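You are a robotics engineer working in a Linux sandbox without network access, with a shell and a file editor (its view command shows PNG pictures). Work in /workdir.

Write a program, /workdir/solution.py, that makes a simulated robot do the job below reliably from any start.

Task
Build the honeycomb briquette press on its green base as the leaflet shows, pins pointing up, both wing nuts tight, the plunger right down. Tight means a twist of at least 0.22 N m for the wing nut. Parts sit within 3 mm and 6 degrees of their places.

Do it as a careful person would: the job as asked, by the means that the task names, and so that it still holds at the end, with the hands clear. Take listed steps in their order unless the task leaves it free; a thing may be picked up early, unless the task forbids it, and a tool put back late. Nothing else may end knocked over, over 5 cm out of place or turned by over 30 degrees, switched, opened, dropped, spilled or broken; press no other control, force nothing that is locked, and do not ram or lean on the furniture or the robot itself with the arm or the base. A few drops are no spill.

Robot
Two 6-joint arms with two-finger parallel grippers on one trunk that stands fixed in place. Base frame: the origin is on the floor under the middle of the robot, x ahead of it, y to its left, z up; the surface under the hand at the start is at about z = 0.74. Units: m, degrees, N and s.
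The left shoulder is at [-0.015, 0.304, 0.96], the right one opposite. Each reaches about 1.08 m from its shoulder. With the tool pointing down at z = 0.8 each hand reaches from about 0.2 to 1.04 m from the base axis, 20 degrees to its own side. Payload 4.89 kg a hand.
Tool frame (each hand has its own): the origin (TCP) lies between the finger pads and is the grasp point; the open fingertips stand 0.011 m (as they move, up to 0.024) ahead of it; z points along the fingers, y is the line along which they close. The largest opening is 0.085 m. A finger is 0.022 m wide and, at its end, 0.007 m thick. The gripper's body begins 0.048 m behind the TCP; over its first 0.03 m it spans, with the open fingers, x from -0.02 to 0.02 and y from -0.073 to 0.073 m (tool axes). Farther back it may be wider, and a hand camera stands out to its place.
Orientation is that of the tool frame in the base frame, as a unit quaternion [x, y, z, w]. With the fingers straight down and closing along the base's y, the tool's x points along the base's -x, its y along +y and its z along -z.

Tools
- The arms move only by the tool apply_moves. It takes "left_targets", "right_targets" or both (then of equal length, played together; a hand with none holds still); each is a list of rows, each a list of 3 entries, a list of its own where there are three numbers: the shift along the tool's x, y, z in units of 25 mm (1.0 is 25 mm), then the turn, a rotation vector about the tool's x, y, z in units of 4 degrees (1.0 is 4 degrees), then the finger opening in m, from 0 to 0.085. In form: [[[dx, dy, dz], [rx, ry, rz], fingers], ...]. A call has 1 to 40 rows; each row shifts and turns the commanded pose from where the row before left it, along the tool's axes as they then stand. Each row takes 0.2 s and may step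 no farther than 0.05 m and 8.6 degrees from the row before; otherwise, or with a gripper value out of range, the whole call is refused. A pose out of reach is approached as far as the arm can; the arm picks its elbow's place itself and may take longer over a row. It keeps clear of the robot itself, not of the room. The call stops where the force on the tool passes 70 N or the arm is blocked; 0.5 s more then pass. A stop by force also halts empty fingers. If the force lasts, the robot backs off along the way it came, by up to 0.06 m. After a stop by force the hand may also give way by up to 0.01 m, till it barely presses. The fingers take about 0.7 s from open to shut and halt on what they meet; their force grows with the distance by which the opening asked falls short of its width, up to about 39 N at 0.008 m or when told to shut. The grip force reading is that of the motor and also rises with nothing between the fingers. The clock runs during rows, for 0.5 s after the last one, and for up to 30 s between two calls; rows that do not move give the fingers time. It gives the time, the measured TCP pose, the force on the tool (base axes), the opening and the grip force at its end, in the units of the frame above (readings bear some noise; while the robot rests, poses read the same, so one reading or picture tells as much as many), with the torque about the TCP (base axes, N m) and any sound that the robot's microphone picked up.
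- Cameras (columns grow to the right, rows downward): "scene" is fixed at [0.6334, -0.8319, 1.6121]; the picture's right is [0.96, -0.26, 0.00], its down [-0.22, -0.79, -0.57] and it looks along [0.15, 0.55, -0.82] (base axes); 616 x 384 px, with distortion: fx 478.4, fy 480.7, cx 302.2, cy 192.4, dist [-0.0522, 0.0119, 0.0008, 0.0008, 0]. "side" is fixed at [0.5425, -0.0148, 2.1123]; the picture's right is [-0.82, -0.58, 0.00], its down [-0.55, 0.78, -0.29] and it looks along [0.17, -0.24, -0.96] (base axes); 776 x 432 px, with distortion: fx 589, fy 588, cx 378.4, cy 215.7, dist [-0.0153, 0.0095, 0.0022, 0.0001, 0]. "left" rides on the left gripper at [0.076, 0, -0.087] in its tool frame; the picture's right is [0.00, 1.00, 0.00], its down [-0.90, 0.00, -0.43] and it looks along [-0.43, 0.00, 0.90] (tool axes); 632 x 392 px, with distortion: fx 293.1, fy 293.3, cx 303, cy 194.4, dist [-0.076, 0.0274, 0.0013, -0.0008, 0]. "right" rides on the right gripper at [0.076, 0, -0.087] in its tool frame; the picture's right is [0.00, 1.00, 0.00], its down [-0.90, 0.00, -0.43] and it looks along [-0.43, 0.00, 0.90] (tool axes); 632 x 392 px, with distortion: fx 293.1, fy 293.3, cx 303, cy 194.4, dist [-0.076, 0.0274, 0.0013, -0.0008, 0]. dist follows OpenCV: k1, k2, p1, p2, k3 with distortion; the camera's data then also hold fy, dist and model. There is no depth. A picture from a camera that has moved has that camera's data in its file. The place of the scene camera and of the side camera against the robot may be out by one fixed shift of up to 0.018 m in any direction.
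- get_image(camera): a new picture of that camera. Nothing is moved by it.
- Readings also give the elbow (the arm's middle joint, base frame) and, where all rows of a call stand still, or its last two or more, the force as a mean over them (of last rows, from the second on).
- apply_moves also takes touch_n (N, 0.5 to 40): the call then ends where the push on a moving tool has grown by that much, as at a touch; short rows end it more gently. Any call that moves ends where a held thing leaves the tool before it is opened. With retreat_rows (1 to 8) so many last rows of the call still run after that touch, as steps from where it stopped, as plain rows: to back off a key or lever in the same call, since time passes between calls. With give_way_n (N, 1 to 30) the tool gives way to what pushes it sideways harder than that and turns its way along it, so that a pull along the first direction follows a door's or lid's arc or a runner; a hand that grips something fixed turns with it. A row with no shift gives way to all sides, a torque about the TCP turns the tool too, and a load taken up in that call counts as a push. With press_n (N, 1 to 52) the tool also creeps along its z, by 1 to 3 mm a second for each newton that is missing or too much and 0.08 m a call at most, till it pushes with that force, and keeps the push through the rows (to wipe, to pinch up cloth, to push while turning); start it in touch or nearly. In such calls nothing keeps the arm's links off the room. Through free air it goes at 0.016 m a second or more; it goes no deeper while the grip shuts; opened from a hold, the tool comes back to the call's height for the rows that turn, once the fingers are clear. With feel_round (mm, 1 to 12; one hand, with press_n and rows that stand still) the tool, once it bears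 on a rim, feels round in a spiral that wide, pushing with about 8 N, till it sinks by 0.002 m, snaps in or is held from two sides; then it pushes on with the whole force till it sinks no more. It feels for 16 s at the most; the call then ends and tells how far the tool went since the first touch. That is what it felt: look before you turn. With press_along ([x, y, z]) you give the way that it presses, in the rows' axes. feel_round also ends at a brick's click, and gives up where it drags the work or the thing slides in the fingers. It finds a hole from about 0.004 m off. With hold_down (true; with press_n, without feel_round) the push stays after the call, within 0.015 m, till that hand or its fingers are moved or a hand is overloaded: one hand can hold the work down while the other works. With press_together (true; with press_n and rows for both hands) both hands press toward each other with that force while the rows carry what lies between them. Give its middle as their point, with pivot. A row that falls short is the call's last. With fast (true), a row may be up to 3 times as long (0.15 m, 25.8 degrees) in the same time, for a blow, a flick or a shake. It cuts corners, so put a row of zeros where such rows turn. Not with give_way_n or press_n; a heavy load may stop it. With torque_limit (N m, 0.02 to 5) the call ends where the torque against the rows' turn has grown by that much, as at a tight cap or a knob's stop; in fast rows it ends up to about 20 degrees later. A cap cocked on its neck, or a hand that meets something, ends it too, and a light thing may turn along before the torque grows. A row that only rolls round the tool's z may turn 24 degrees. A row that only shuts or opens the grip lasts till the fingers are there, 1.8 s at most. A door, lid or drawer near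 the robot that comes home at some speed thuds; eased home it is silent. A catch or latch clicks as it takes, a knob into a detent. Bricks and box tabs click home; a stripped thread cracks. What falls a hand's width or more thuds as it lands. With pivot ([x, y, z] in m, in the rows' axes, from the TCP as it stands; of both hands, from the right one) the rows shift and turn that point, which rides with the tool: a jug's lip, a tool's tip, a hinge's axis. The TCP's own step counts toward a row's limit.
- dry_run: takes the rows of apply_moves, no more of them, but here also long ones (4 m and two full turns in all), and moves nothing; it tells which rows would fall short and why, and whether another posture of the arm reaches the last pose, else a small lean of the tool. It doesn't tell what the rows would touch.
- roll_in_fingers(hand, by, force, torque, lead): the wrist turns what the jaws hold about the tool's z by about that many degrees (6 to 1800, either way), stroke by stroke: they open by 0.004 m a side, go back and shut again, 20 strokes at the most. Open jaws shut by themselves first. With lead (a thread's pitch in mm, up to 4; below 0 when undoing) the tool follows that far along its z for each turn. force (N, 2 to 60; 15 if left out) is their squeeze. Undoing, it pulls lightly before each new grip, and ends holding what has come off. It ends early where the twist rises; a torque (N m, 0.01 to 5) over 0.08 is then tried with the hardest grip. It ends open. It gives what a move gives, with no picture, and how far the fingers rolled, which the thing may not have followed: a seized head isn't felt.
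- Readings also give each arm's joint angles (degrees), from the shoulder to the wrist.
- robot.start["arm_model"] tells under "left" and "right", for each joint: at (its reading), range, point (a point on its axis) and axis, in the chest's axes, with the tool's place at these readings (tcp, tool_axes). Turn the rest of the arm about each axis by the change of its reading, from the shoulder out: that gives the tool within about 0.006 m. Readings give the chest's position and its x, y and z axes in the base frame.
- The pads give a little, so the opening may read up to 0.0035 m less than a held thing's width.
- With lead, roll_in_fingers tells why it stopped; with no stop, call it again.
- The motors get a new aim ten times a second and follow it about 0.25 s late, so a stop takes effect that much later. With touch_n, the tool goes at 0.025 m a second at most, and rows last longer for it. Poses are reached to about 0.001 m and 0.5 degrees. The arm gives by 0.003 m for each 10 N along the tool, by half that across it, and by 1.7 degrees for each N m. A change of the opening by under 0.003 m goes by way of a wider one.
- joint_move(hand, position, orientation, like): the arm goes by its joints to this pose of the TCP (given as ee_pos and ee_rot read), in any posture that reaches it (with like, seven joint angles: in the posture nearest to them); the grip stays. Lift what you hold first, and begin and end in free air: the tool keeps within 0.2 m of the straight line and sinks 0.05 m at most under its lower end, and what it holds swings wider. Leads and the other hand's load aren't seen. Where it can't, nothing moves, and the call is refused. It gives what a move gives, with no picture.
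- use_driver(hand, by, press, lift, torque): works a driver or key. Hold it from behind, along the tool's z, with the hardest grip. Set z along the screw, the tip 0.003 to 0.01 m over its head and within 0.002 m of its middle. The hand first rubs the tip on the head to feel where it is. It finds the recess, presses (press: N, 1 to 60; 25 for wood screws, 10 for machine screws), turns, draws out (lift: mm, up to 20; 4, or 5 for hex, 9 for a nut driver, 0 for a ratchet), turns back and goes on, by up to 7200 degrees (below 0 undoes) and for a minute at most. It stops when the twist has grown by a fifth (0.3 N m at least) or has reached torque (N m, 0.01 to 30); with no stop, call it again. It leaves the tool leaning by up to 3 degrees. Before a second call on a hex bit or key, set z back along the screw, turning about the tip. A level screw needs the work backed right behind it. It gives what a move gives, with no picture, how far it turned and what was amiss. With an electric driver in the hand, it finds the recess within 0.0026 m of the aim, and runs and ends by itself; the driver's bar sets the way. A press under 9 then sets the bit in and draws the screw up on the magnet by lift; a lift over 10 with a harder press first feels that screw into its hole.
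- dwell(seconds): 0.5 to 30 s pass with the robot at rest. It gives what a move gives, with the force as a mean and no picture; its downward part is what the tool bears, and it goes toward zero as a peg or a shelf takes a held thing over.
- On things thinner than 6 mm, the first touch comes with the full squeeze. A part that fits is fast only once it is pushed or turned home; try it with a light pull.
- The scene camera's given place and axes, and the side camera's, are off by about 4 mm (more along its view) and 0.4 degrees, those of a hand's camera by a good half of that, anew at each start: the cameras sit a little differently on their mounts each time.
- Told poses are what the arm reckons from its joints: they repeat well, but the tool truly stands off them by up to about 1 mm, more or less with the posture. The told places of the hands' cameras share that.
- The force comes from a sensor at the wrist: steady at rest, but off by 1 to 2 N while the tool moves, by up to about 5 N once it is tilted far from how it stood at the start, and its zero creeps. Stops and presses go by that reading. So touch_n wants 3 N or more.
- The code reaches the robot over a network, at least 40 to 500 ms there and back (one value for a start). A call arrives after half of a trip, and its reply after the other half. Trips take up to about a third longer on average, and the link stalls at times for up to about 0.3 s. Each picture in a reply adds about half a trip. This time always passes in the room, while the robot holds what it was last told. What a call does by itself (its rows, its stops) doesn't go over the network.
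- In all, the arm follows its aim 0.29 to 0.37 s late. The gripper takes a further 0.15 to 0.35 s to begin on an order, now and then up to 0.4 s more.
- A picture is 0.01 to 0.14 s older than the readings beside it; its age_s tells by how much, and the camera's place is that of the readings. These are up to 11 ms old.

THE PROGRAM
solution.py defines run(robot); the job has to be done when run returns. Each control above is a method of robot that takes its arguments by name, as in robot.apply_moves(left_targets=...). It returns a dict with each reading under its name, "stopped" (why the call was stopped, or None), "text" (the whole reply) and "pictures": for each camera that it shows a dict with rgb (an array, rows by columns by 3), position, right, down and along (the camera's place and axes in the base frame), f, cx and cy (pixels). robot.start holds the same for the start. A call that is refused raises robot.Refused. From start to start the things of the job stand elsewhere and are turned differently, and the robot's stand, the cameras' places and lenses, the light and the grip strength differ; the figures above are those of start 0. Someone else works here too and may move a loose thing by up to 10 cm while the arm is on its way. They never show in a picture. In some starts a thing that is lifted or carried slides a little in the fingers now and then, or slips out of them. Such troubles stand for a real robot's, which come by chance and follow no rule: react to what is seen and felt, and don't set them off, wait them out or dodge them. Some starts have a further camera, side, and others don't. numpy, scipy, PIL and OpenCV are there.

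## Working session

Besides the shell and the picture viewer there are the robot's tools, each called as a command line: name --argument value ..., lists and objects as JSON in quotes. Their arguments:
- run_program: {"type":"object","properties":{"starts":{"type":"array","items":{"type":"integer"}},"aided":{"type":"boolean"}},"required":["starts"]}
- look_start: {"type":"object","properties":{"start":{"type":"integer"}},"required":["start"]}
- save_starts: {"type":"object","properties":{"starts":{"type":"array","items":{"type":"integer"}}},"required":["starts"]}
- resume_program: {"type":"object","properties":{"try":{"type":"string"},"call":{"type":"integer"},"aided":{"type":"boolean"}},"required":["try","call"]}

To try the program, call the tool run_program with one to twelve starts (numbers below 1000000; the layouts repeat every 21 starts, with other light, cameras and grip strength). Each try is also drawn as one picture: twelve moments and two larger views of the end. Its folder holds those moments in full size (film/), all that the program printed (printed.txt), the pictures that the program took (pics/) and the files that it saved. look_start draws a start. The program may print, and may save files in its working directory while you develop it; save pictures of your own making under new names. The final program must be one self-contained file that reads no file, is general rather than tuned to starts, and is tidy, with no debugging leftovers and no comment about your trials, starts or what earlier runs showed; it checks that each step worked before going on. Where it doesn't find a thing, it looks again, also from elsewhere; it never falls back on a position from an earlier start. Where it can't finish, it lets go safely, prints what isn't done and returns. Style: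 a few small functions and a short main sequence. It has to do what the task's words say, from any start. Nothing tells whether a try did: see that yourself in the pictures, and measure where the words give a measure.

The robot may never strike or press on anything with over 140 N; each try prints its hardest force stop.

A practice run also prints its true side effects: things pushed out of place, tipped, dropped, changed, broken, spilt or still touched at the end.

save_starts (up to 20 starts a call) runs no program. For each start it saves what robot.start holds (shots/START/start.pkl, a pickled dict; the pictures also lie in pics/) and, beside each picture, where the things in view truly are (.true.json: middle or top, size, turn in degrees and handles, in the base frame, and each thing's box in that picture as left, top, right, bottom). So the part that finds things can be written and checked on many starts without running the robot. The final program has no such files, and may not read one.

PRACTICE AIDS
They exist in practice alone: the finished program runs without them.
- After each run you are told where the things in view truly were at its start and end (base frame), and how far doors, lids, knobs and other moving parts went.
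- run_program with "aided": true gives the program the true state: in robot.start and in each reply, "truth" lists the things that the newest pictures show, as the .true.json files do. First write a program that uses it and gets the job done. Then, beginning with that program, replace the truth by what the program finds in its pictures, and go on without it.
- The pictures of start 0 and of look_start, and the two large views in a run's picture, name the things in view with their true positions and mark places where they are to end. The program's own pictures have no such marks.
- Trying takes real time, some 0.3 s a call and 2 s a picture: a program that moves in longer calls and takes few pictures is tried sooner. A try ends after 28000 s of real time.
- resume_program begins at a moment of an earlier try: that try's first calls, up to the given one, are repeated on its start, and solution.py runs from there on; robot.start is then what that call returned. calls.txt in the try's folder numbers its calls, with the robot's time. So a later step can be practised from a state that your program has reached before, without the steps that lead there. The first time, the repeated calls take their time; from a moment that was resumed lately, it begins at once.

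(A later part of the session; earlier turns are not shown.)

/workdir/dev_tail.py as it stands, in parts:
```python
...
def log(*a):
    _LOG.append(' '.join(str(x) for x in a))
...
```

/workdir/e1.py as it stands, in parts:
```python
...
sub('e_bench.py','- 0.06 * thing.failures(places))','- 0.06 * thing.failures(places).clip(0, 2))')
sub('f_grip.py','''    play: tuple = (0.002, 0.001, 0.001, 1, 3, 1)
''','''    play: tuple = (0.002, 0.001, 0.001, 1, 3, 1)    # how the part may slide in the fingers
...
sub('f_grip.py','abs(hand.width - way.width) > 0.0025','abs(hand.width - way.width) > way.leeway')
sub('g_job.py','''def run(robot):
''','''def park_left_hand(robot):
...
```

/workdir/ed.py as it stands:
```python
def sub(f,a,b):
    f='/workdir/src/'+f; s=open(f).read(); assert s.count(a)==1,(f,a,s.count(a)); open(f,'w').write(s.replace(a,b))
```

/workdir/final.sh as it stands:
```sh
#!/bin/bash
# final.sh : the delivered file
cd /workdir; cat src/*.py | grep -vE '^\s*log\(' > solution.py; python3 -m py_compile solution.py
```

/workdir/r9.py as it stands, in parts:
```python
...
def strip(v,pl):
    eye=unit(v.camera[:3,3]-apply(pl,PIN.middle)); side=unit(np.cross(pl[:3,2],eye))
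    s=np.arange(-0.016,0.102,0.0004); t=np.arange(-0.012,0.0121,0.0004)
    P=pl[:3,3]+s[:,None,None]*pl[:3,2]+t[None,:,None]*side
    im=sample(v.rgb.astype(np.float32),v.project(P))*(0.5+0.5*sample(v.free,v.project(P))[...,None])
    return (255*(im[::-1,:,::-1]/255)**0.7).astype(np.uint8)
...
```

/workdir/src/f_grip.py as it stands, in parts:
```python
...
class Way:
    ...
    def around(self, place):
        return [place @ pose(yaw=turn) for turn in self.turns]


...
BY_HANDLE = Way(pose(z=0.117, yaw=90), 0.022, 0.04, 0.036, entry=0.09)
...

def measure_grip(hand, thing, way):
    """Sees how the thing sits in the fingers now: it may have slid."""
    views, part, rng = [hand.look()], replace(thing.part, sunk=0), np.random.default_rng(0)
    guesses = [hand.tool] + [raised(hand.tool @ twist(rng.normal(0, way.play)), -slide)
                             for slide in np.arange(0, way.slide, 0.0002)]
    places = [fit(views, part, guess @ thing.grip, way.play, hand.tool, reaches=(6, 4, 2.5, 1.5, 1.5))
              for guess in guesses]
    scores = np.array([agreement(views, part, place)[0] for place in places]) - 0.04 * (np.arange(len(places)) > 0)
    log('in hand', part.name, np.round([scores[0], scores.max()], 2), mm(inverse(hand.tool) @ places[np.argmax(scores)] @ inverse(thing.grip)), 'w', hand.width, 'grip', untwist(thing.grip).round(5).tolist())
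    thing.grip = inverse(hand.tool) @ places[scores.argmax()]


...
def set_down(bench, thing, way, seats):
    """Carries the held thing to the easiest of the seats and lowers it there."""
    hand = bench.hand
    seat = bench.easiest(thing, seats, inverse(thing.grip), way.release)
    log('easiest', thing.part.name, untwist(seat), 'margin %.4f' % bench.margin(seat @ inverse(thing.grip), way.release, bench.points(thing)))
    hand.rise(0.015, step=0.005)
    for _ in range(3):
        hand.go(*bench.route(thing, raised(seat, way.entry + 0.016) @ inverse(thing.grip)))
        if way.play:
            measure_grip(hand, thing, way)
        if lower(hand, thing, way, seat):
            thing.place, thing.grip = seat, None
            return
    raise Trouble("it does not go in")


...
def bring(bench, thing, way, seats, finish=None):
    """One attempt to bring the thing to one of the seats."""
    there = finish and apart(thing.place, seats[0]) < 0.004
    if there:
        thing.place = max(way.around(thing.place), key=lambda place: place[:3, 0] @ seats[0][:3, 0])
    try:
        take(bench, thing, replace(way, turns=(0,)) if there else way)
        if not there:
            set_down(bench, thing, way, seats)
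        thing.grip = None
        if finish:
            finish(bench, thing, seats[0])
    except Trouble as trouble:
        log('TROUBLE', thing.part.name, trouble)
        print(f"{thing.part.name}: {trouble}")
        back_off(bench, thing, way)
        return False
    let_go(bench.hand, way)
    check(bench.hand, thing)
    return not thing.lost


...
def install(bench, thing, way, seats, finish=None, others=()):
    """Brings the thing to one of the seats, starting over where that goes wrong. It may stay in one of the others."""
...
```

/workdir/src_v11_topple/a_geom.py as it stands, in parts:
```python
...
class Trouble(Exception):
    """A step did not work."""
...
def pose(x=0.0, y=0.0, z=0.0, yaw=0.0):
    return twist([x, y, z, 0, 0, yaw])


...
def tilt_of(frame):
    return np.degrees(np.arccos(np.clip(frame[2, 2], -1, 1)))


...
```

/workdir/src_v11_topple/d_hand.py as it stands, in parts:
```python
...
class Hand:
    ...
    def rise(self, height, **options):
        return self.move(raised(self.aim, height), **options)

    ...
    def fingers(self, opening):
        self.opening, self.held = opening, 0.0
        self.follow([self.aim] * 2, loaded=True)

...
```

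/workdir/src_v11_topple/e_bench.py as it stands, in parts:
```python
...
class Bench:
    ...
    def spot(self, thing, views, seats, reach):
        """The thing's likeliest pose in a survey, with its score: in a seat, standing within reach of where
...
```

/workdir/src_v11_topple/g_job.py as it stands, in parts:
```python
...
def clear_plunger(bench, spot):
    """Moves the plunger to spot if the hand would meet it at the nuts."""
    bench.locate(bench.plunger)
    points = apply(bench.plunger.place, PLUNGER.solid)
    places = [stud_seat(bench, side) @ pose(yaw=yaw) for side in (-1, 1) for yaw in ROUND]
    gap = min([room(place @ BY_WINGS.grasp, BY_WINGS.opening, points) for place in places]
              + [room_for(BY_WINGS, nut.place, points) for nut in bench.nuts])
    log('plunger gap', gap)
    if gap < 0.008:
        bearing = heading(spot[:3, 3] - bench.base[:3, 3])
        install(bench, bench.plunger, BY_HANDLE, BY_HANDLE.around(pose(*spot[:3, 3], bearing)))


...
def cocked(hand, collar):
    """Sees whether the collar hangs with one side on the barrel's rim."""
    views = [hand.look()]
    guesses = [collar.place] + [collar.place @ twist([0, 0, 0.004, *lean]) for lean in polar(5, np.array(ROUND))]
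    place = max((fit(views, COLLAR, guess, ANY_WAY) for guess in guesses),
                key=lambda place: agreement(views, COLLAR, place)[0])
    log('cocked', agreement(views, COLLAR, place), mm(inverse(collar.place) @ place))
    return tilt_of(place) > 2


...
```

```bash
cd /workdir && cat > wd.py <<'E'
import re,glob,collections
R=collections.defaultdict(list)
w=lambda l:float(l.split(' w ')[1].split()[0])
for d in sorted(glob.glob('runs/02[6-9]*')+glob.glob('runs/03[0124]*')):
    try: L=open(d+'/log.txt').read().split('\n')
    except: continue
    for i,l in enumerate(L):
        if l.startswith('easiest') and ' w ' in L[i-1] and ' w ' in L[i+1]:
            part=l[8:l.index('[')].strip(); a,b=w(L[i-1]),w(L[i+1])
            ih=[x for x in L[i+2:i+7] if x.startswith('in hand')]
            c=float(ih[0].split(' w ')[1].split()[0]) if ih else None
            sl=ih[0].split('] [')[1].split('|')[0] if ih else ''
            drop=any(x.startswith('TROUBLE') and 'slipped' in x for x in L[i:i+12])
            R[part].append((round((b-a)*1e3,1),d[5:],a,b,c,sl,drop))
for p,r in R.items():
    print(p,len(r),sorted(collections.Counter(x[0] for x in r).items()))
    for x in r:
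        big=x[5] and max(abs(float(v)) for v in x[5].split())>4.5
        if abs(x[0])>=0.5 or big or x[6]: print('    ',x)
E
python3 wd.py | cut -c1-220
```

```text
wing nut 121 [(-4.3, 1), (0.0, 120)]
     (0.0, '026_start33', 0.0045, 0.0045, None, '', True)
     (0.0, '026_start33', 0.0045, 0.0045, 0.0045, '0.3 -0.1 12.0 ', False)
     (0.0, '029_start33', 0.0361, 0.0361, 0.0361, '-2.2 0.6 4.8 ', False)
     (0.0, '031_start57', 0.0043, 0.0043, None, '', True)
     (-4.3, '034_start65', 0.0043, 0.0, None, '', True)
lifting plate 45 [(0.0, 45)]
pin 310 [(-11.9, 1), (-3.1, 1), (-2.9, 1), (0.0, 307)]
     (0.0, '026_start35', 0.012, 0.012, 0.0115, '0.0 0.1 12.0 ', False)
     (-3.1, '026_start35', 0.012, 0.0089, None, '', True)
     (0.0, '031_start51', 0.012, 0.012, None, '', True)
     (-11.9, '031_start57', 0.0119, 0.0, None, '', True)
     (0.0, '031_start61', 0.0121, 0.0121, None, '', True)
     (-2.9, '031_start61', 0.0121, 0.0092, None, '', True)
     (0.0, '031_start61', 0.0121, 0.0121, None, '', True)
     (0.0, '032_start57', 0.0119, 0.0119, None, '', True)
     (0.0, '034_start63', 0.012, 0.012, None, '', True)
barrel 47 [(0.0, 47)]
     (0.0, '026_start33', 0.0039, 0.0039, 0.0039, '-0.2 0.9 7.6 ', False)
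collar 41 [(0.0, 41)]
plunger 53 [(-1.2, 1), (0.0, 52)]
     (0.0, '032_start51', 0.0215, 0.0215, None, '', True)
     (-1.2, '034_start63', 0.0216, 0.0204, 0.0204, '1.5 0.8 12.9 ', True)
```

```bash
cd /workdir && cat ed.py && python3 - <<'E'
from ed import sub
sub('g_job.py','return tilt_of(place) > 2','return tilt_of(place) > 4')
sub('g_job.py','''        install(bench, bench.plunger, BY_HANDLE, BY_HANDLE.around(pose(*spot[:3, 3], bearing)))
''','''        install(bench, bench.plunger, replace(BY_HANDLE, entry=0.012), BY_HANDLE.around(pose(*spot[:3, 3], bearing)))
''')
sub('f_grip.py','''    hand.rise(0.015, step=0.005)
    for _ in range(3):''','''    for _ in range(3):''')
sub('f_grip.py','''def measure_grip(hand, thing, way):''','''def lift_off(hand, thing, way):
    """Lifts the thing a little, and puts it back if it has slid to the very tips of the fingers."""
    hand.rise(0.015, step=0.005)
    if way.play and hand.width < hand.held - 0.0008:
        hand.rise(-0.015, step=0.002, touch_n=6)
        thing.grip = None
        raise Trouble("it slid in the fingers")


def measure_grip(hand, thing, way):''')
sub('f_grip.py','''        if not there:
            set_down(bench, thing, way, seats)
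''','''        if not there:
            lift_off(bench.hand, thing, way)
            set_down(bench, thing, way, seats)
''')
E
diff src_v10/f_grip.py src/f_grip.py; ./mk.sh
```

```text
def sub(f,a,b):
    f='/workdir/src/'+f; s=open(f).read(); assert s.count(a)==1,(f,a,s.count(a)); open(f,'w').write(s.replace(a,b))
92a93,101
> def lift_off(hand, thing, way):
>     """Lifts the thing a little, and puts it back if it has slid to the very tips of the fingers."""
>     hand.rise(0.015, step=0.005)
>     if way.play and hand.width < hand.held - 0.0008:
>         hand.rise(-0.015, step=0.002, touch_n=6)
>         thing.grip = None
>         raise Trouble("it slid in the fingers")
> 
> 
125d133
<     hand.rise(0.015, step=0.005)
175a184
>             lift_off(bench.hand, thing, way)
```

run_program --starts '[63,51]'

```text
start 63: the program ran to its end; ended at 984 s after 404 calls; force stops 0; side effects: none; picture: runs/035_start63/film.png
truly, at the start (base frame, m): lifting plate middle [0.904, -0.194, 0.757], turned -49.0 degrees; core pin middle [0.737, -0.202, 0.789], turned -121.0 degrees; core pin middle [0.72, -0.23, 0.789], turned -121.0 degrees; core pin middle [0.704, -0.258, 0.789], turned -121.0 degrees; core pin middle [0.688, -0.285, 0.789], turned -121.0 degrees; core pin middle [0.672, -0.313, 0.789], turned -121.0 degrees; core pin middle [0.655, -0.34, 0.789], turned -121.0 degrees; core pin middle [0.639, -0.368, 0.789], turned -121.0 degrees; red press barrel middle [0.568, -0.453, 0.775], turned -41.0 degrees; yellow filling collar middle [1.022, -0.346, 0.757], turned -137.0 degrees; black plunger middle [0.756, -0.549, 0.811], turned -155.0 degrees; wing nut middle [0.887, -0.553, 0.752], turned -119.0 degrees; wing nut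 middle [0.832, -0.473, 0.752], turned -66.0 degrees; red geared roller middle [0.409, -0.523, 0.769], turned -45.0 degrees; white geared roller middle [0.472, -0.57, 0.769], turned 135.0 degrees; yellow guard plate middle [0.545, -0.608, 0.781], turned -135.0 degrees
truly, at the end (base frame, m): lifting plate middle [0.813, -0.375, 0.765], turned 45.0 degrees; core pin middle [0.786, -0.367, 0.791], turned 119.0 degrees; core pin middle [0.793, -0.394, 0.791], turned 103.0 degrees; core pin middle [0.833, -0.355, 0.791], turned 103.0 degrees; core pin middle [0.84, -0.382, 0.791], turned 163.0 degrees; core pin middle [0.82, -0.402, 0.791], turned 103.0 degrees; core pin middle [0.813, -0.374, 0.791], turned -17.0 degrees; core pin middle [0.806, -0.347, 0.791], turned 13.0 degrees; red press barrel middle [0.813, -0.375, 0.803], turned -135.0 degrees; yellow filling collar middle [0.813, -0.374, 0.845], turned 117.0 degrees; black plunger middle [0.812, -0.374, 0.839], turned -135.0 degrees; wing nut middle [0.751, -0.437, 0.785], turned 11.0 degrees; wing nut middle [0.876, -0.312, 0.785], turned 20.0 degrees; pin block middle [0.688, -0.285, 0.752], turned -121.0 degrees; plate rest middle [0.904, -0.194, 0.747], turned -139.0 degrees; press leaflet middle [1.063, -0.581, 0.873], turned -133.0 degrees
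lifting plate: it slipped out of the fingers

start 51: the program ran to its end; ended at 987 s after 394 calls; force stops 0; side effects: none; picture: runs/035_start51/film.png
truly, at the start (base frame, m): lifting plate middle [0.884, -0.176, 0.757], turned -45.0 degrees; core pin middle [0.757, -0.182, 0.789], turned -111.0 degrees; core pin middle [0.746, -0.212, 0.789], turned -111.0 degrees; core pin middle [0.734, -0.242, 0.789], turned -111.0 degrees; core pin middle [0.723, -0.271, 0.789], turned -111.0 degrees; core pin middle [0.711, -0.301, 0.789], turned -111.0 degrees; core pin middle [0.7, -0.331, 0.789], turned -111.0 degrees; core pin middle [0.688, -0.361, 0.789], turned -111.0 degrees; red press barrel middle [0.638, -0.454, 0.775], turned 139.0 degrees; yellow filling collar middle [1.03, -0.323, 0.757], turned -145.0 degrees; black plunger middle [0.802, -0.553, 0.811], turned 29.0 degrees; wing nut middle [0.943, -0.395, 0.752], turned -76.0 degrees; wing nut middle [0.846, -0.443, 0.752], turned -104.0 degrees; red geared roller middle [0.409, -0.523, 0.769], turned -45.0 degrees; white geared roller middle [0.472, -0.57, 0.769], turned 135.0 degrees; yellow guard plate middle [0.545, -0.608, 0.781], turned -135.0 degrees
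truly, at the end (base frame, m): lifting plate middle [0.813, -0.374, 0.765], turned 45.0 degrees; core pin middle [0.806, -0.347, 0.791], turned 134.0 degrees; core pin middle [0.786, -0.367, 0.791], turned 102.0 degrees; core pin middle [0.813, -0.374, 0.791], turned 162.0 degrees; core pin middle [0.833, -0.355, 0.791], turned 102.0 degrees; core pin middle [0.793, -0.394, 0.791], turned 165.0 degrees; core pin middle [0.821, -0.401, 0.791], turned 103.0 degrees; core pin middle [0.84, -0.381, 0.791], turned 94.0 degrees; red press barrel middle [0.813, -0.375, 0.803], turned -135.0 degrees; yellow filling collar middle [0.813, -0.373, 0.845], turned 110.0 degrees; black plunger middle [0.813, -0.374, 0.839], turned 45.0 degrees; wing nut middle [0.876, -0.312, 0.785], turned 13.0 degrees; wing nut middle [0.751, -0.437, 0.785], turned -170.0 degrees; pin block middle [0.723, -0.271, 0.752], turned -111.0 degrees; press leaflet middle [1.03, -0.615, 0.873], turned -136.0 degrees; plate rest middle [0.884, -0.176, 0.747], turned -135.0 degrees
```

```bash
cd /workdir; ls -ld --time-style=full-iso runs/034* runs/035*; ls -l --time-style=full-iso runs/035*/log.txt runs/034*/log.txt; grep -E "route plunger|in hand plunger|cocked|TROUBLE" runs/035*/log.txt | cut -c1-150; uptime; ps aux --sort=-%cpu | head -5; df -h . | tail -1
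```

```text
drwxr-xr-x 4 agent agent 4096 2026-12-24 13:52:39.252281038 +0000 runs/034_start62
drwxr-xr-x 4 agent agent 4096 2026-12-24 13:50:47.756276336 +0000 runs/034_start63
drwxr-xr-x 4 agent agent 4096 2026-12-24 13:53:07.952282249 +0000 runs/034_start64
drwxr-xr-x 4 agent agent 4096 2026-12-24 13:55:34.648288436 +0000 runs/034_start65
drwxr-xr-x 4 agent agent 4096 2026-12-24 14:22:04.736355503 +0000 runs/035_start51
drwxr-xr-x 4 agent agent 4096 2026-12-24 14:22:05.180355522 +0000 runs/035_start63
-rw-r--r-- 1 agent agent 50189 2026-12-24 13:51:58.548279321 +0000 runs/034_start62/log.txt
-rw-r--r-- 1 agent agent 41029 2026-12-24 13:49:58.899797406 +0000 runs/034_start63/log.txt
-rw-r--r-- 1 agent agent 50793 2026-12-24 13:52:26.109183109 +0000 runs/034_start64/log.txt
-rw-r--r-- 1 agent agent 51688 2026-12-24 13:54:46.585637495 +0000 runs/034_start65/log.txt
-rw-r--r-- 1 agent agent 50053 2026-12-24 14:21:11.551231840 +0000 runs/035_start51/log.txt
-rw-r--r-- 1 agent agent 51176 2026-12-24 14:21:10.570520719 +0000 runs/035_start63/log.txt
runs/035_start51/log.txt:route plunger foot 0.780 12
runs/035_start51/log.txt:in hand plunger [0.63 0.63] [0.5 0.3 -0.4 | 0.3 -0.2 0.1] w 0.0215 grip [0.00065, -0.00012, 0.14072, 127.39627, -127.12195, -
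runs/035_start51/log.txt:cocked [0.8704] [0.1 0.4 -0.2 | -0.1 0.0 -0.0]
runs/035_start51/log.txt:route plunger foot 0.877 11
runs/035_start51/log.txt:in hand plunger [0.69 0.69] [-0.0 0.0 0.0 | 0.0 -0.4 0.1] w 0.0215 grip [0.00038, -0.00013, 0.14112, 127.20022, -127.32383, -
runs/035_start63/log.txt:TROUBLE lifting plate it slipped out of the fingers
runs/035_start63/log.txt:route plunger foot 0.780 10
runs/035_start63/log.txt:in hand plunger [0.67 0.67] [0.2 0.5 -0.4 | 0.1 -0.0 0.8] w 0.0216 grip [-0.00011, 0.0002, 0.14082, 126.89049, -127.5089, 0.0
runs/035_start63/log.txt:cocked [0.8584] [0.2 0.2 -0.4 | -0.2 -0.2 -0.0]
runs/035_start63/log.txt:route plunger foot 0.877 13
runs/035_start63/log.txt:in hand plunger [0.64 0.65] [1.2 0.1 0.3 | 0.1 -0.7 0.4] w 0.0216 grip [-0.00017, -0.00057, 0.14062, -126.77828, 127.299, 0.0
 14:22:33 up 20:25,  0 users,  load average: 0.13, 0.06, 0.08
USER       PID %CPU %MEM    VSZ   RSS TTY      STAT START   TIME COMMAND
root     10850  0.4  0.0      0     0 ?        I    09:44   1:12 [kdamond.0]
root         1  0.3  0.3  68204 15488 ?        S<Ll Dec23   4:23 /process_api --firecracker-init --addr 0.0.0.0:2024 --max-ws-buffer-size 32768 --block-local-connections --log-vsock-port 5002 --control-vsock-port 5001 --listen-vsock-port 2024 --tcp-readiness-only --auth-required
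root     12491  0.0  0.0      0     0 ?        I    11:34   0:02 [kworker/1:2-events]
/dev/vda        252G   14G   68G  17% /
```

```bash
cd /workdir && ./final.sh && cp -r src src_v12 && cp solution.py solution_v12.py && wc -l solution.py && grep -nE "\blog\(|mm\(|truth|pickle|open\(" solution.py; awk 'length>120{print FILENAME": "FNR}' solution.py; python3 -m pyflakes solution.py 2>&1 | head; python3 - <<'E'
import ast,re
s=open('/workdir/solution.py').read(); t=ast.parse(s)
names=[n.name for n in ast.walk(t) if isinstance(n,(ast.FunctionDef,ast.ClassDef))]+[x.id for n in t.body if isinstance(n,ast.Assign) for x in n.targets if isinstance(x,ast.Name)]
names+=[a.asname or a.name for n in t.body if isinstance(n,(ast.Import,ast.ImportFrom)) for a in n.names]
print('unused',[n for n in names if len(re.findall(r'\b'+n+r'\b',s))<2])
E
```

```text
1501 solution.py
145:    colour: tuple = ()                          # ranges of log(R/G) and log(G/B)
202:GREEN = (-0.56, 0.19)                           # log(R/G) and log(G/B) of the base in a camera without a cast
259:        logs = np.log(cv2.GaussianBlur(rgb, (0, 0), 0.9) + 4)
476:    seen = np.dstack([grain_of(np.log(sample(view.light, pixels) + 0.003), 0.008),
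python3.13: No module named pyflakes
unused ['run']
```

run_program --starts '[66,67,68,69,70,71,72,73,74,75,76,77]'

```text
start 66: the program ran to its end; ended at 954 s after 386 calls; force stops 0; side effects: none; picture: runs/036_start66/film.png
truly, at the start (base frame, m): lifting plate middle [0.889, -0.197, 0.757], turned -44.0 degrees; core pin middle [0.742, -0.182, 0.789], turned -129.0 degrees; core pin middle [0.722, -0.207, 0.789], turned -129.0 degrees; core pin middle [0.702, -0.232, 0.789], turned -129.0 degrees; core pin middle [0.681, -0.257, 0.789], turned -129.0 degrees; core pin middle [0.661, -0.282, 0.789], turned -129.0 degrees; core pin middle [0.641, -0.307, 0.789], turned -129.0 degrees; core pin middle [0.621, -0.331, 0.789], turned -129.0 degrees; red press barrel middle [0.628, -0.49, 0.775], turned -57.0 degrees; yellow filling collar middle [1.019, -0.331, 0.757], turned -134.0 degrees; black plunger middle [0.793, -0.61, 0.811], turned 23.0 degrees; wing nut middle [0.899, -0.498, 0.752], turned -18.0 degrees; wing nut middle [0.883, -0.427, 0.752], turned -127.0 degrees; red geared roller middle [0.409, -0.523, 0.769], turned -45.0 degrees; white geared roller middle [0.472, -0.57, 0.769], turned 135.0 degrees; yellow guard plate middle [0.545, -0.608, 0.781], turned -135.0 degrees
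truly, at the end (base frame, m): lifting plate middle [0.813, -0.374, 0.765], turned 45.0 degrees; core pin middle [0.786, -0.367, 0.791], turned 59.0 degrees; core pin middle [0.813, -0.374, 0.791], turned 165.0 degrees; core pin middle [0.833, -0.354, 0.791], turned 105.0 degrees; core pin middle [0.84, -0.382, 0.791], turned 164.0 degrees; core pin middle [0.82, -0.401, 0.791], turned 105.0 degrees; core pin middle [0.793, -0.394, 0.791], turned -15.0 degrees; core pin middle [0.806, -0.347, 0.791], turned 75.0 degrees; red press barrel middle [0.814, -0.374, 0.803], turned 45.0 degrees; yellow filling collar middle [0.813, -0.374, 0.845], turned 123.0 degrees; black plunger middle [0.814, -0.374, 0.839], turned 45.0 degrees; wing nut middle [0.751, -0.437, 0.785], turned 6.0 degrees; wing nut middle [0.876, -0.312, 0.785], turned 16.0 degrees; pin block middle [0.681, -0.257, 0.752], turned -129.0 degrees; plate rest middle [0.888, -0.197, 0.747], turned -134.0 degrees; press leaflet middle [1.046, -0.607, 0.873], turned -135.0 degrees

start 67: the program ran to its end; ended at 1011 s after 364 calls; force stops 0; side effects: none; picture: runs/036_start67/film.png
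truly, at the start (base frame, m): lifting plate middle [0.887, -0.198, 0.757], turned -40.0 degrees; core pin middle [0.767, -0.219, 0.789], turned -138.0 degrees; core pin middle [0.743, -0.24, 0.789], turned -138.0 degrees; core pin middle [0.72, -0.262, 0.789], turned -138.0 degrees; core pin middle [0.696, -0.283, 0.789], turned -138.0 degrees; core pin middle [0.672, -0.304, 0.789], turned -138.0 degrees; core pin middle [0.648, -0.326, 0.789], turned -138.0 degrees; core pin middle [0.624, -0.347, 0.789], turned -138.0 degrees; red press barrel middle [0.602, -0.477, 0.775], turned -48.0 degrees; yellow filling collar middle [1.014, -0.342, 0.757], turned 46.0 degrees; black plunger middle [0.785, -0.557, 0.811], turned -138.0 degrees; wing nut middle [0.932, -0.445, 0.752], turned -22.0 degrees; wing nut middle [0.863, -0.487, 0.752], turned -68.0 degrees; yellow guard plate middle [0.545, -0.608, 0.781], turned -135.0 degrees; yellow guard plate middle [0.58, -0.643, 0.781], turned -135.0 degrees; white geared roller middle [0.472, -0.57, 0.769], turned 135.0 degrees
truly, at the end (base frame, m): lifting plate middle [0.814, -0.375, 0.765], turned 45.0 degrees; core pin middle [0.794, -0.394, 0.791], turned 45.0 degrees; core pin middle [0.834, -0.355, 0.791], turned 105.0 degrees; core pin middle [0.84, -0.381, 0.791], turned 164.0 degrees; core pin middle [0.82, -0.401, 0.791], turned 104.0 degrees; core pin middle [0.814, -0.375, 0.791], turned -16.0 degrees; core pin middle [0.807, -0.347, 0.791], turned -15.0 degrees; core pin middle [0.787, -0.367, 0.791], turned 14.0 degrees; red press barrel middle [0.814, -0.375, 0.803], turned 45.0 degrees; yellow filling collar middle [0.813, -0.374, 0.845], turned -75.0 degrees; black plunger middle [0.814, -0.374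, 0.839], turned -135.0 degrees; wing nut middle [0.876, -0.312, 0.785], turned 15.0 degrees; wing nut middle [0.751, -0.437, 0.785], turned 9.0 degrees; pin block middle [0.696, -0.283, 0.752], turned -138.0 degrees; plate rest middle [0.887, -0.198, 0.747], turned -130.0 degrees; press leaflet middle [1.026, -0.616, 0.873], turned -136.0 degrees

start 68: the program ran to its end; ended at 975 s after 396 calls; force stops 0; side effects: none; picture: runs/036_start68/film.png
truly, at the start (base frame, m): lifting plate middle [0.935, -0.146, 0.757], turned -46.0 degrees; core pin middle [0.768, -0.128, 0.789], turned -134.0 degrees; core pin middle [0.746, -0.151, 0.789], turned -134.0 degrees; core pin middle [0.724, -0.174, 0.789], turned -134.0 degrees; core pin middle [0.701, -0.197, 0.789], turned -134.0 degrees; core pin middle [0.679, -0.219, 0.789], turned -134.0 degrees; core pin middle [0.656, -0.242, 0.789], turned -134.0 degrees; core pin middle [0.634, -0.265, 0.789], turned -134.0 degrees; red press barrel middle [0.659, -0.425, 0.775], turned -48.0 degrees; yellow filling collar middle [1.07, -0.286, 0.757], turned -135.0 degrees; black plunger middle [0.831, -0.53, 0.811], turned -55.0 degrees; wing nut middle [0.931, -0.501, 0.752], turned 41.0 degrees; wing nut middle [0.922, -0.363, 0.752], turned 11.0 degrees; yellow guard plate middle [0.58, -0.573, 0.781], turned -135.0 degrees; yellow guard plate middle [0.615, -0.608, 0.781], turned -135.0 degrees; white geared roller middle [0.507, -0.535, 0.769], turned 135.0 degrees
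truly, at the end (base frame, m): lifting plate middle [0.849, -0.339, 0.765], turned -135.0 degrees; core pin middle [0.842, -0.312, 0.791], turned 104.0 degrees; core pin middle [0.829, -0.359, 0.791], turned 163.0 degrees; core pin middle [0.856, -0.366, 0.791], turned 104.0 degrees; core pin middle [0.876, -0.346, 0.791], turned 165.0 degrees; core pin middle [0.869, -0.319, 0.791], turned 105.0 degrees; core pin middle [0.849, -0.339, 0.791], turned -15.0 degrees; core pin middle [0.822, -0.331, 0.791], turned 14.0 degrees; red press barrel middle [0.849, -0.339, 0.803], turned 45.0 degrees; yellow filling collar middle [0.849, -0.338, 0.845], turned 120.0 degrees; black plunger middle [0.848, -0.338, 0.839], turned 45.0 degrees; wing nut middle [0.786, -0.401, 0.785], turned -165.0 degrees; wing nut middle [0.911, -0.277, 0.785], turned -164.0 degrees; press leaflet middle [1.025, -0.611, 0.873], turned -134.0 degrees; pin block middle [0.701, -0.197, 0.752], turned -134.0 degrees; plate rest middle [0.935, -0.146, 0.747], turned -136.0 degrees

start 69: the program ran to its end; ended at 935 s after 370 calls; force stops 0; side effects: none; picture: runs/036_start69/film.png
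truly, at the start (base frame, m): lifting plate middle [0.85, -0.158, 0.757], turned -43.0 degrees; core pin middle [0.724, -0.184, 0.789], turned -137.0 degrees; core pin middle [0.7, -0.206, 0.789], turned -137.0 degrees; core pin middle [0.677, -0.227, 0.789], turned -137.0 degrees; core pin middle [0.654, -0.249, 0.789], turned -137.0 degrees; core pin middle [0.63, -0.271, 0.789], turned -137.0 degrees; core pin middle [0.607, -0.293, 0.789], turned -137.0 degrees; core pin middle [0.584, -0.315, 0.789], turned -137.0 degrees; red press barrel middle [0.596, -0.472, 0.775], turned -42.0 degrees; yellow filling collar middle [0.992, -0.339, 0.757], turned 130.0 degrees; black plunger middle [0.782, -0.618, 0.811], turned -100.0 degrees; wing nut middle [0.918, -0.436, 0.752], turned -168.0 degrees; wing nut middle [0.843, -0.494, 0.752], turned 28.0 degrees; yellow guard plate middle [0.545, -0.608, 0.781], turned -135.0 degrees; yellow guard plate middle [0.58, -0.643, 0.781], turned -135.0 degrees; white geared roller middle [0.472, -0.57, 0.769], turned 135.0 degrees
truly, at the end (base frame, m): lifting plate middle [0.814, -0.375, 0.765], turned 45.0 degrees; core pin middle [0.794, -0.394, 0.791], turned 44.0 degrees; core pin middle [0.833, -0.354, 0.791], turned 105.0 degrees; core pin middle [0.841, -0.382, 0.791], turned 165.0 degrees; core pin middle [0.821, -0.402, 0.791], turned 106.0 degrees; core pin middle [0.813, -0.375, 0.791], turned -15.0 degrees; core pin middle [0.806, -0.347, 0.791], turned -14.0 degrees; core pin middle [0.787, -0.367, 0.791], turned 15.0 degrees; red press barrel middle [0.814, -0.374, 0.803], turned 45.0 degrees; yellow filling collar middle [0.814, -0.374, 0.845], turned 10.0 degrees; black plunger middle [0.814, -0.374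, 0.839], turned -135.0 degrees; wing nut middle [0.876, -0.312, 0.785], turned -164.0 degrees; wing nut middle [0.751, -0.437, 0.785], turned -169.0 degrees; pin block middle [0.654, -0.249, 0.752], turned -137.0 degrees; press leaflet middle [1.046, -0.607, 0.873], turned -135.0 degrees; plate rest middle [0.85, -0.158, 0.747], turned -133.0 degrees

start 70: the program ran to its end; ended at 1220 s after 418 calls; force stops 0; side effects: none; picture: runs/036_start70/film.png
truly, at the start (base frame, m): lifting plate middle [0.874, -0.16, 0.757], turned -40.0 degrees; core pin middle [0.743, -0.183, 0.789], turned -120.0 degrees; core pin middle [0.727, -0.211, 0.789], turned -120.0 degrees; core pin middle [0.711, -0.239, 0.789], turned -120.0 degrees; core pin middle [0.695, -0.266, 0.789], turned -120.0 degrees; core pin middle [0.679, -0.294, 0.789], turned -120.0 degrees; core pin middle [0.663, -0.322, 0.789], turned -120.0 degrees; core pin middle [0.647, -0.35, 0.789], turned -120.0 degrees; red press barrel middle [0.596, -0.445, 0.775], turned -41.0 degrees; yellow filling collar middle [1.013, -0.315, 0.757], turned 134.0 degrees; black plunger middle [0.751, -0.589, 0.811], turned 162.0 degrees; wing nut middle [0.87, -0.419, 0.752], turned -121.0 degrees; wing nut middle [0.84, -0.529, 0.752], turned 52.0 degrees; red geared roller middle [0.409, -0.523, 0.769], turned -45.0 degrees; white geared roller middle [0.472, -0.57, 0.769], turned 135.0 degrees; roller cradle middle [0.441, -0.546, 0.746], turned -135.0 degrees
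truly, at the end (base frame, m): lifting plate middle [0.814, -0.375, 0.765], turned 45.0 degrees; core pin middle [0.786, -0.367, 0.791], turned 59.0 degrees; core pin middle [0.806, -0.347, 0.791], turned 164.0 degrees; core pin middle [0.814, -0.375, 0.791], turned 164.0 degrees; core pin middle [0.833, -0.355, 0.791], turned 105.0 degrees; core pin middle [0.841, -0.382, 0.791], turned 164.0 degrees; core pin middle [0.821, -0.401, 0.791], turned -76.0 degrees; core pin middle [0.793, -0.395, 0.791], turned 90.0 degrees; red press barrel middle [0.814, -0.374, 0.803], turned 45.0 degrees; yellow filling collar middle [0.813, -0.373, 0.845], turned 17.0 degrees; black plunger middle [0.813, -0.374, 0.839], turned -134.0 degrees; wing nut middle [0.876, -0.312, 0.785], turned 18.0 degrees; wing nut middle [0.751, -0.437, 0.785], turned -168.0 degrees; pin block middle [0.695, -0.266, 0.752], turned -120.0 degrees; press leaflet middle [1.019, -0.635, 0.873], turned -135.0 degrees; plate rest middle [0.874, -0.16, 0.747], turned -130.0 degrees

start 71: the program ran to its end; ended at 1422 s after 522 calls; force stops 0; side effects: none; picture: runs/036_start71/film.png
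truly, at the start (base frame, m): lifting plate middle [0.839, -0.209, 0.757], turned -47.0 degrees; core pin middle [0.706, -0.206, 0.789], turned -130.0 degrees; core pin middle [0.686, -0.231, 0.789], turned -130.0 degrees; core pin middle [0.665, -0.255, 0.789], turned -130.0 degrees; core pin middle [0.645, -0.28, 0.789], turned -130.0 degrees; core pin middle [0.624, -0.304, 0.789], turned -130.0 degrees; core pin middle [0.604, -0.329, 0.789], turned -130.0 degrees; core pin middle [0.583, -0.354, 0.789], turned -130.0 degrees; red press barrel middle [0.575, -0.484, 0.775], turned -41.0 degrees; yellow filling collar middle [0.987, -0.408, 0.757], turned 143.0 degrees; black plunger middle [0.71, -0.613, 0.811], turned 114.0 degrees; wing nut middle [0.802, -0.512, 0.752], turned 76.0 degrees; wing nut middle [0.866, -0.529, 0.752], turned 25.0 degrees; red geared roller middle [0.374, -0.559, 0.769], turned -45.0 degrees; white geared roller middle [0.436, -0.606, 0.769], turned 135.0 degrees; yellow guard plate middle [0.509, -0.643, 0.781], turned -135.0 degrees
truly, at the end (base frame, m): lifting plate middle [0.778, -0.41, 0.765], turned -135.0 degrees; core pin middle [0.751, -0.403, 0.791], turned 46.0 degrees; core pin middle [0.778, -0.41, 0.791], turned 150.0 degrees; core pin middle [0.798, -0.39, 0.791], turned 106.0 degrees; core pin middle [0.805, -0.417, 0.791], turned 166.0 degrees; core pin middle [0.785, -0.437, 0.791], turned 113.0 degrees; core pin middle [0.758, -0.43, 0.791], turned -14.0 degrees; core pin middle [0.77, -0.383, 0.791], turned 77.0 degrees; red press barrel middle [0.778, -0.41, 0.803], turned 45.0 degrees; yellow filling collar middle [0.778, -0.409, 0.845], turned 38.0 degrees; black plunger middle [0.778, -0.409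, 0.839], turned -135.0 degrees; wing nut middle [0.84, -0.348, 0.785], turned -166.0 degrees; wing nut middle [0.716, -0.472, 0.785], turned 10.0 degrees; pin block middle [0.645, -0.28, 0.752], turned -130.0 degrees; plate rest middle [0.841, -0.21, 0.747], turned -136.0 degrees; press leaflet middle [1.004, -0.659, 0.873], turned -135.0 degrees
lifting plate: it slipped out of the fingers
pin: it slipped out of the fingers
pin: it slipped out of the fingers

start 72: the program ran to its end; ended at 964 s after 397 calls; force stops 0; side effects: none; picture: runs/036_start72/film.png
truly, at the start (base frame, m): lifting plate middle [0.884, -0.176, 0.757], turned -45.0 degrees; core pin middle [0.757, -0.182, 0.789], turned -111.0 degrees; core pin middle [0.746, -0.212, 0.789], turned -111.0 degrees; core pin middle [0.734, -0.242, 0.789], turned -111.0 degrees; core pin middle [0.723, -0.271, 0.789], turned -111.0 degrees; core pin middle [0.711, -0.301, 0.789], turned -111.0 degrees; core pin middle [0.7, -0.331, 0.789], turned -111.0 degrees; core pin middle [0.688, -0.361, 0.789], turned -111.0 degrees; red press barrel middle [0.638, -0.454, 0.775], turned 139.0 degrees; yellow filling collar middle [1.03, -0.323, 0.757], turned -145.0 degrees; black plunger middle [0.802, -0.553, 0.811], turned 29.0 degrees; wing nut middle [0.943, -0.395, 0.752], turned -76.0 degrees; wing nut middle [0.846, -0.443, 0.752], turned -104.0 degrees; red geared roller middle [0.409, -0.523, 0.769], turned -45.0 degrees; white geared roller middle [0.472, -0.57, 0.769], turned 135.0 degrees; roller cradle middle [0.441, -0.546, 0.746], turned -135.0 degrees
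truly, at the end (base frame, m): lifting plate middle [0.813, -0.374, 0.765], turned 45.0 degrees; core pin middle [0.806, -0.347, 0.791], turned 133.0 degrees; core pin middle [0.786, -0.367, 0.791], turned 103.0 degrees; core pin middle [0.813, -0.374, 0.791], turned 164.0 degrees; core pin middle [0.833, -0.354, 0.791], turned 103.0 degrees; core pin middle [0.793, -0.394, 0.791], turned 163.0 degrees; core pin middle [0.821, -0.401, 0.791], turned 104.0 degrees; core pin middle [0.841, -0.381, 0.791], turned 103.0 degrees; red press barrel middle [0.814, -0.375, 0.803], turned -135.0 degrees; yellow filling collar middle [0.813, -0.374, 0.845], turned 110.0 degrees; black plunger middle [0.813, -0.374, 0.839], turned 45.0 degrees; wing nut middle [0.876, -0.312, 0.785], turned 17.0 degrees; wing nut middle [0.751, -0.437, 0.785], turned -168.0 degrees; pin block middle [0.723, -0.271, 0.752], turned -111.0 degrees; press leaflet middle [1.03, -0.615, 0.873], turned -136.0 degrees; plate rest middle [0.884, -0.176, 0.747], turned -135.0 degrees

start 73: the program ran to its end; ended at 1357 s after 453 calls; force stops 0; side effects: none; picture: runs/036_start73/film.png
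truly, at the start (base frame, m): lifting plate middle [0.872, -0.188, 0.757], turned -40.0 degrees; core pin middle [0.723, -0.169, 0.789], turned -134.0 degrees; core pin middle [0.7, -0.192, 0.789], turned -134.0 degrees; core pin middle [0.678, -0.215, 0.789], turned -134.0 degrees; core pin middle [0.656, -0.238, 0.789], turned -134.0 degrees; core pin middle [0.634, -0.261, 0.789], turned -134.0 degrees; core pin middle [0.612, -0.284, 0.789], turned -134.0 degrees; core pin middle [0.59, -0.307, 0.789], turned -134.0 degrees; red press barrel middle [0.609, -0.462, 0.775], turned -46.0 degrees; yellow filling collar middle [1.043, -0.326, 0.757], turned -100.0 degrees; black plunger middle [0.759, -0.586, 0.811], turned -113.0 degrees; wing nut middle [0.902, -0.427, 0.752], turned -127.0 degrees; wing nut middle [0.88, -0.487, 0.752], turned -152.0 degrees; red geared roller middle [0.409, -0.523, 0.769], turned -45.0 degrees; white geared roller middle [0.472, -0.57, 0.769], turned 135.0 degrees; roller cradle middle [0.441, -0.546, 0.746], turned -135.0 degrees
truly, at the end (base frame, m): lifting plate middle [0.814, -0.375, 0.765], turned 45.0 degrees; core pin middle [0.806, -0.348, 0.791], turned 104.0 degrees; core pin middle [0.813, -0.374, 0.791], turned 165.0 degrees; core pin middle [0.82, -0.401, 0.791], turned 104.0 degrees; core pin middle [0.84, -0.382, 0.791], turned 165.0 degrees; core pin middle [0.833, -0.354, 0.791], turned -74.0 degrees; core pin middle [0.794, -0.394, 0.791], turned -75.0 degrees; core pin middle [0.786, -0.367, 0.791], turned 14.0 degrees; red press barrel middle [0.814, -0.374, 0.803], turned 45.0 degrees; yellow filling collar middle [1.043, -0.326, 0.757], turned -100.0 degrees; black plunger middle [0.759, -0.586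, 0.811], turned -113.0 degrees; wing nut middle [1.006, -0.415, 0.752], turned -137.0 degrees; wing nut middle [0.876, -0.312, 0.785], turned -163.0 degrees; plate rest middle [0.872, -0.188, 0.747], turned -130.0 degrees; pin block middle [0.656, -0.238, 0.752], turned -134.0 degrees; press leaflet middle [1.046, -0.607, 0.873], turned -135.0 degrees
wing nut: it is no longer there
Stopped: the wing nut cannot be picked up. Not fitted: wing nuts, collar, plunger.

start 74: the program ran to its end; ended at 1137 s after 415 calls; force stops 0; side effects: none; picture: runs/036_start74/film.png
truly, at the start (base frame, m): lifting plate middle [0.83, -0.193, 0.757], turned -40.0 degrees; core pin middle [0.724, -0.239, 0.789], turned -142.0 degrees; core pin middle [0.699, -0.259, 0.789], turned -142.0 degrees; core pin middle [0.674, -0.279, 0.789], turned -142.0 degrees; core pin middle [0.649, -0.299, 0.789], turned -142.0 degrees; core pin middle [0.623, -0.318, 0.789], turned -142.0 degrees; core pin middle [0.598, -0.338, 0.789], turned -142.0 degrees; core pin middle [0.573, -0.358, 0.789], turned -142.0 degrees; red press barrel middle [0.558, -0.496, 0.775], turned -36.0 degrees; yellow filling collar middle [0.967, -0.367, 0.757], turned -49.0 degrees; black plunger middle [0.754, -0.596, 0.811], turned -51.0 degrees; wing nut middle [0.867, -0.419, 0.752], turned 11.0 degrees; wing nut middle [0.913, -0.48, 0.752], turned -14.0 degrees; yellow guard plate middle [0.509, -0.643, 0.781], turned -135.0 degrees; white geared roller middle [0.436, -0.606, 0.769], turned 135.0 degrees; red geared roller middle [0.374, -0.559, 0.769], turned -45.0 degrees
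truly, at the end (base frame, m): lifting plate middle [0.778, -0.41, 0.765], turned 45.0 degrees; core pin middle [0.758, -0.43, 0.791], turned 9.0 degrees; core pin middle [0.785, -0.437, 0.791], turned 104.0 degrees; core pin middle [0.805, -0.417, 0.791], turned 164.0 degrees; core pin middle [0.797, -0.39, 0.791], turned -75.0 degrees; core pin middle [0.778, -0.41, 0.791], turned -14.0 degrees; core pin middle [0.77, -0.383, 0.791], turned -2.0 degrees; core pin middle [0.751, -0.402, 0.791], turned 15.0 degrees; red press barrel middle [0.779, -0.41, 0.803], turned 45.0 degrees; yellow filling collar middle [0.778, -0.41, 0.845], turned -168.0 degrees; black plunger middle [0.778, -0.409, 0.839], turned 45.0 degrees; wing nut middle [0.84, -0.348, 0.785], turned -165.0 degrees; wing nut middle [0.716, -0.472, 0.785], turned 8.0 degrees; pin block middle [0.649, -0.299, 0.752], turned -142.0 degrees; press leaflet middle [1.01, -0.642, 0.873], turned -135.0 degrees; plate rest middle [0.83, -0.193, 0.747], turned -130.0 degrees
pin: it slipped out of the fingers

start 75: the program ran to its end; ended at 1132 s after 460 calls; force stops 0; side effects: none; picture: runs/036_start75/film.png
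truly, at the start (base frame, m): lifting plate middle [0.887, -0.194, 0.757], turned -42.0 degrees; core pin middle [0.796, -0.247, 0.789], turned -161.0 degrees; core pin middle [0.766, -0.258, 0.789], turned -161.0 degrees; core pin middle [0.735, -0.268, 0.789], turned -161.0 degrees; core pin middle [0.705, -0.279, 0.789], turned -161.0 degrees; core pin middle [0.675, -0.289, 0.789], turned -161.0 degrees; core pin middle [0.645, -0.3, 0.789], turned -161.0 degrees; core pin middle [0.614, -0.311, 0.789], turned -161.0 degrees; red press barrel middle [0.584, -0.477, 0.775], turned -45.0 degrees; yellow filling collar middle [1.032, -0.347, 0.757], turned -132.0 degrees; black plunger middle [0.775, -0.631, 0.811], turned -24.0 degrees; wing nut middle [0.94, -0.403, 0.752], turned -173.0 degrees; wing nut middle [0.761, -0.496, 0.752], turned -37.0 degrees; yellow guard plate middle [0.545, -0.608, 0.781], turned -135.0 degrees; white geared roller middle [0.472, -0.57, 0.769], turned 135.0 degrees; yellow guard plate middle [0.58, -0.643, 0.781], turned -135.0 degrees
truly, at the end (base frame, m): lifting plate middle [0.813, -0.375, 0.765], turned 45.0 degrees; core pin middle [0.82, -0.402, 0.791], turned 29.0 degrees; core pin middle [0.84, -0.382, 0.791], turned 165.0 degrees; core pin middle [0.833, -0.355, 0.791], turned 104.0 degrees; core pin middle [0.793, -0.394, 0.791], turned 164.0 degrees; core pin middle [0.813, -0.374, 0.791], turned 165.0 degrees; core pin middle [0.806, -0.348, 0.791], turned -29.0 degrees; core pin middle [0.786, -0.367, 0.791], turned -5.0 degrees; red press barrel middle [0.813, -0.375, 0.803], turned 45.0 degrees; yellow filling collar middle [0.813, -0.374, 0.845], turned 122.0 degrees; black plunger middle [0.813, -0.374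, 0.839], turned 45.0 degrees; wing nut middle [0.876, -0.312, 0.785], turned -163.0 degrees; wing nut middle [0.751, -0.437, 0.785], turned -170.0 degrees; pin block middle [0.705, -0.279, 0.752], turned -161.0 degrees; plate rest middle [0.887, -0.194, 0.747], turned -132.0 degrees; press leaflet middle [1.029, -0.631, 0.873], turned -134.0 degrees
pin: it slid in the fingers
pin: it slipped out of the fingers
plunger: it is no longer there

start 76: the program ran to its end; ended at 954 s after 391 calls; force stops 0; side effects: none; picture: runs/036_start76/film.png
truly, at the start (base frame, m): lifting plate middle [0.867, -0.166, 0.757], turned -43.0 degrees; core pin middle [0.785, -0.233, 0.789], turned -155.0 degrees; core pin middle [0.756, -0.247, 0.789], turned -155.0 degrees; core pin middle [0.727, -0.261, 0.789], turned -155.0 degrees; core pin middle [0.698, -0.274, 0.789], turned -155.0 degrees; core pin middle [0.669, -0.288, 0.789], turned -155.0 degrees; core pin middle [0.64, -0.302, 0.789], turned -155.0 degrees; core pin middle [0.612, -0.315, 0.789], turned -155.0 degrees; red press barrel middle [0.588, -0.46, 0.775], turned -52.0 degrees; yellow filling collar middle [1.008, -0.302, 0.757], turned 122.0 degrees; black plunger middle [0.776, -0.625, 0.811], turned -97.0 degrees; wing nut middle [0.969, -0.488, 0.752], turned -90.0 degrees; wing nut middle [0.94, -0.408, 0.752], turned 156.0 degrees; yellow guard plate middle [0.545, -0.608, 0.781], turned -135.0 degrees; yellow guard plate middle [0.58, -0.643, 0.781], turned -135.0 degrees; white geared roller middle [0.472, -0.57, 0.769], turned 135.0 degrees
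truly, at the end (base frame, m): lifting plate middle [0.814, -0.374, 0.765], turned 45.0 degrees; core pin middle [0.833, -0.355, 0.791], turned 29.0 degrees; core pin middle [0.84, -0.382, 0.791], turned 153.0 degrees; core pin middle [0.82, -0.401, 0.791], turned 104.0 degrees; core pin middle [0.794, -0.395, 0.791], turned 166.0 degrees; core pin middle [0.813, -0.374, 0.791], turned 165.0 degrees; core pin middle [0.806, -0.347, 0.791], turned 166.0 degrees; core pin middle [0.786, -0.367, 0.791], turned 1.0 degrees; red press barrel middle [0.814, -0.374, 0.803], turned 45.0 degrees; yellow filling collar middle [0.813, -0.374, 0.845], turned 2.0 degrees; black plunger middle [0.813, -0.374, 0.839], turned -135.0 degrees; wing nut middle [0.751, -0.437, 0.785], turned 9.0 degrees; wing nut middle [0.876, -0.312, 0.785], turned -165.0 degrees; pin block middle [0.698, -0.274, 0.752], turned -155.0 degrees; press leaflet middle [1.046, -0.607, 0.873], turned -135.0 degrees; plate rest middle [0.867, -0.166, 0.747], turned -133.0 degrees
barrel: it is no longer there

start 77: the program ran to its end; ended at 1073 s after 410 calls; force stops 0; side effects: none; picture: runs/036_start77/film.png
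truly, at the start (base frame, m): lifting plate middle [0.892, -0.184, 0.757], turned -37.0 degrees; core pin middle [0.771, -0.201, 0.789], turned -134.0 degrees; core pin middle [0.749, -0.224, 0.789], turned -134.0 degrees; core pin middle [0.726, -0.246, 0.789], turned -134.0 degrees; core pin middle [0.704, -0.269, 0.789], turned -134.0 degrees; core pin middle [0.682, -0.292, 0.789], turned -134.0 degrees; core pin middle [0.659, -0.315, 0.789], turned -134.0 degrees; core pin middle [0.637, -0.338, 0.789], turned -134.0 degrees; red press barrel middle [0.607, -0.48, 0.775], turned -52.0 degrees; yellow filling collar middle [1.042, -0.319, 0.757], turned 31.0 degrees; black plunger middle [0.778, -0.593, 0.811], turned 44.0 degrees; wing nut middle [0.881, -0.417, 0.752], turned -7.0 degrees; wing nut middle [0.824, -0.512, 0.752], turned -17.0 degrees; yellow guard plate middle [0.545, -0.608, 0.781], turned -135.0 degrees; yellow guard plate middle [0.58, -0.643, 0.781], turned -135.0 degrees; white geared roller middle [0.472, -0.57, 0.769], turned 135.0 degrees
truly, at the end (base frame, m): lifting plate middle [0.814, -0.374, 0.765], turned 45.0 degrees; core pin middle [0.806, -0.347, 0.791], turned 120.0 degrees; core pin middle [0.793, -0.394, 0.791], turned 163.0 degrees; core pin middle [0.82, -0.401, 0.791], turned 102.0 degrees; core pin middle [0.84, -0.382, 0.791], turned 163.0 degrees; core pin middle [0.833, -0.354, 0.791], turned -76.0 degrees; core pin middle [0.813, -0.374, 0.791], turned -17.0 degrees; core pin middle [0.786, -0.367, 0.791], turned 14.0 degrees; red press barrel middle [0.814, -0.374, 0.803], turned 45.0 degrees; yellow filling collar middle [0.814, -0.374, 0.845], turned -62.0 degrees; black plunger middle [0.813, -0.374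, 0.839], turned 45.0 degrees; wing nut middle [0.876, -0.312, 0.785], turned -167.0 degrees; wing nut middle [0.751, -0.437, 0.785], turned 8.0 degrees; pin block middle [0.704, -0.269, 0.752], turned -134.0 degrees; plate rest middle [0.892, -0.184, 0.747], turned -127.0 degrees; press leaflet middle [1.021, -0.635, 0.873], turned -133.0 degrees
wing nut: it slipped out of the fingers
```

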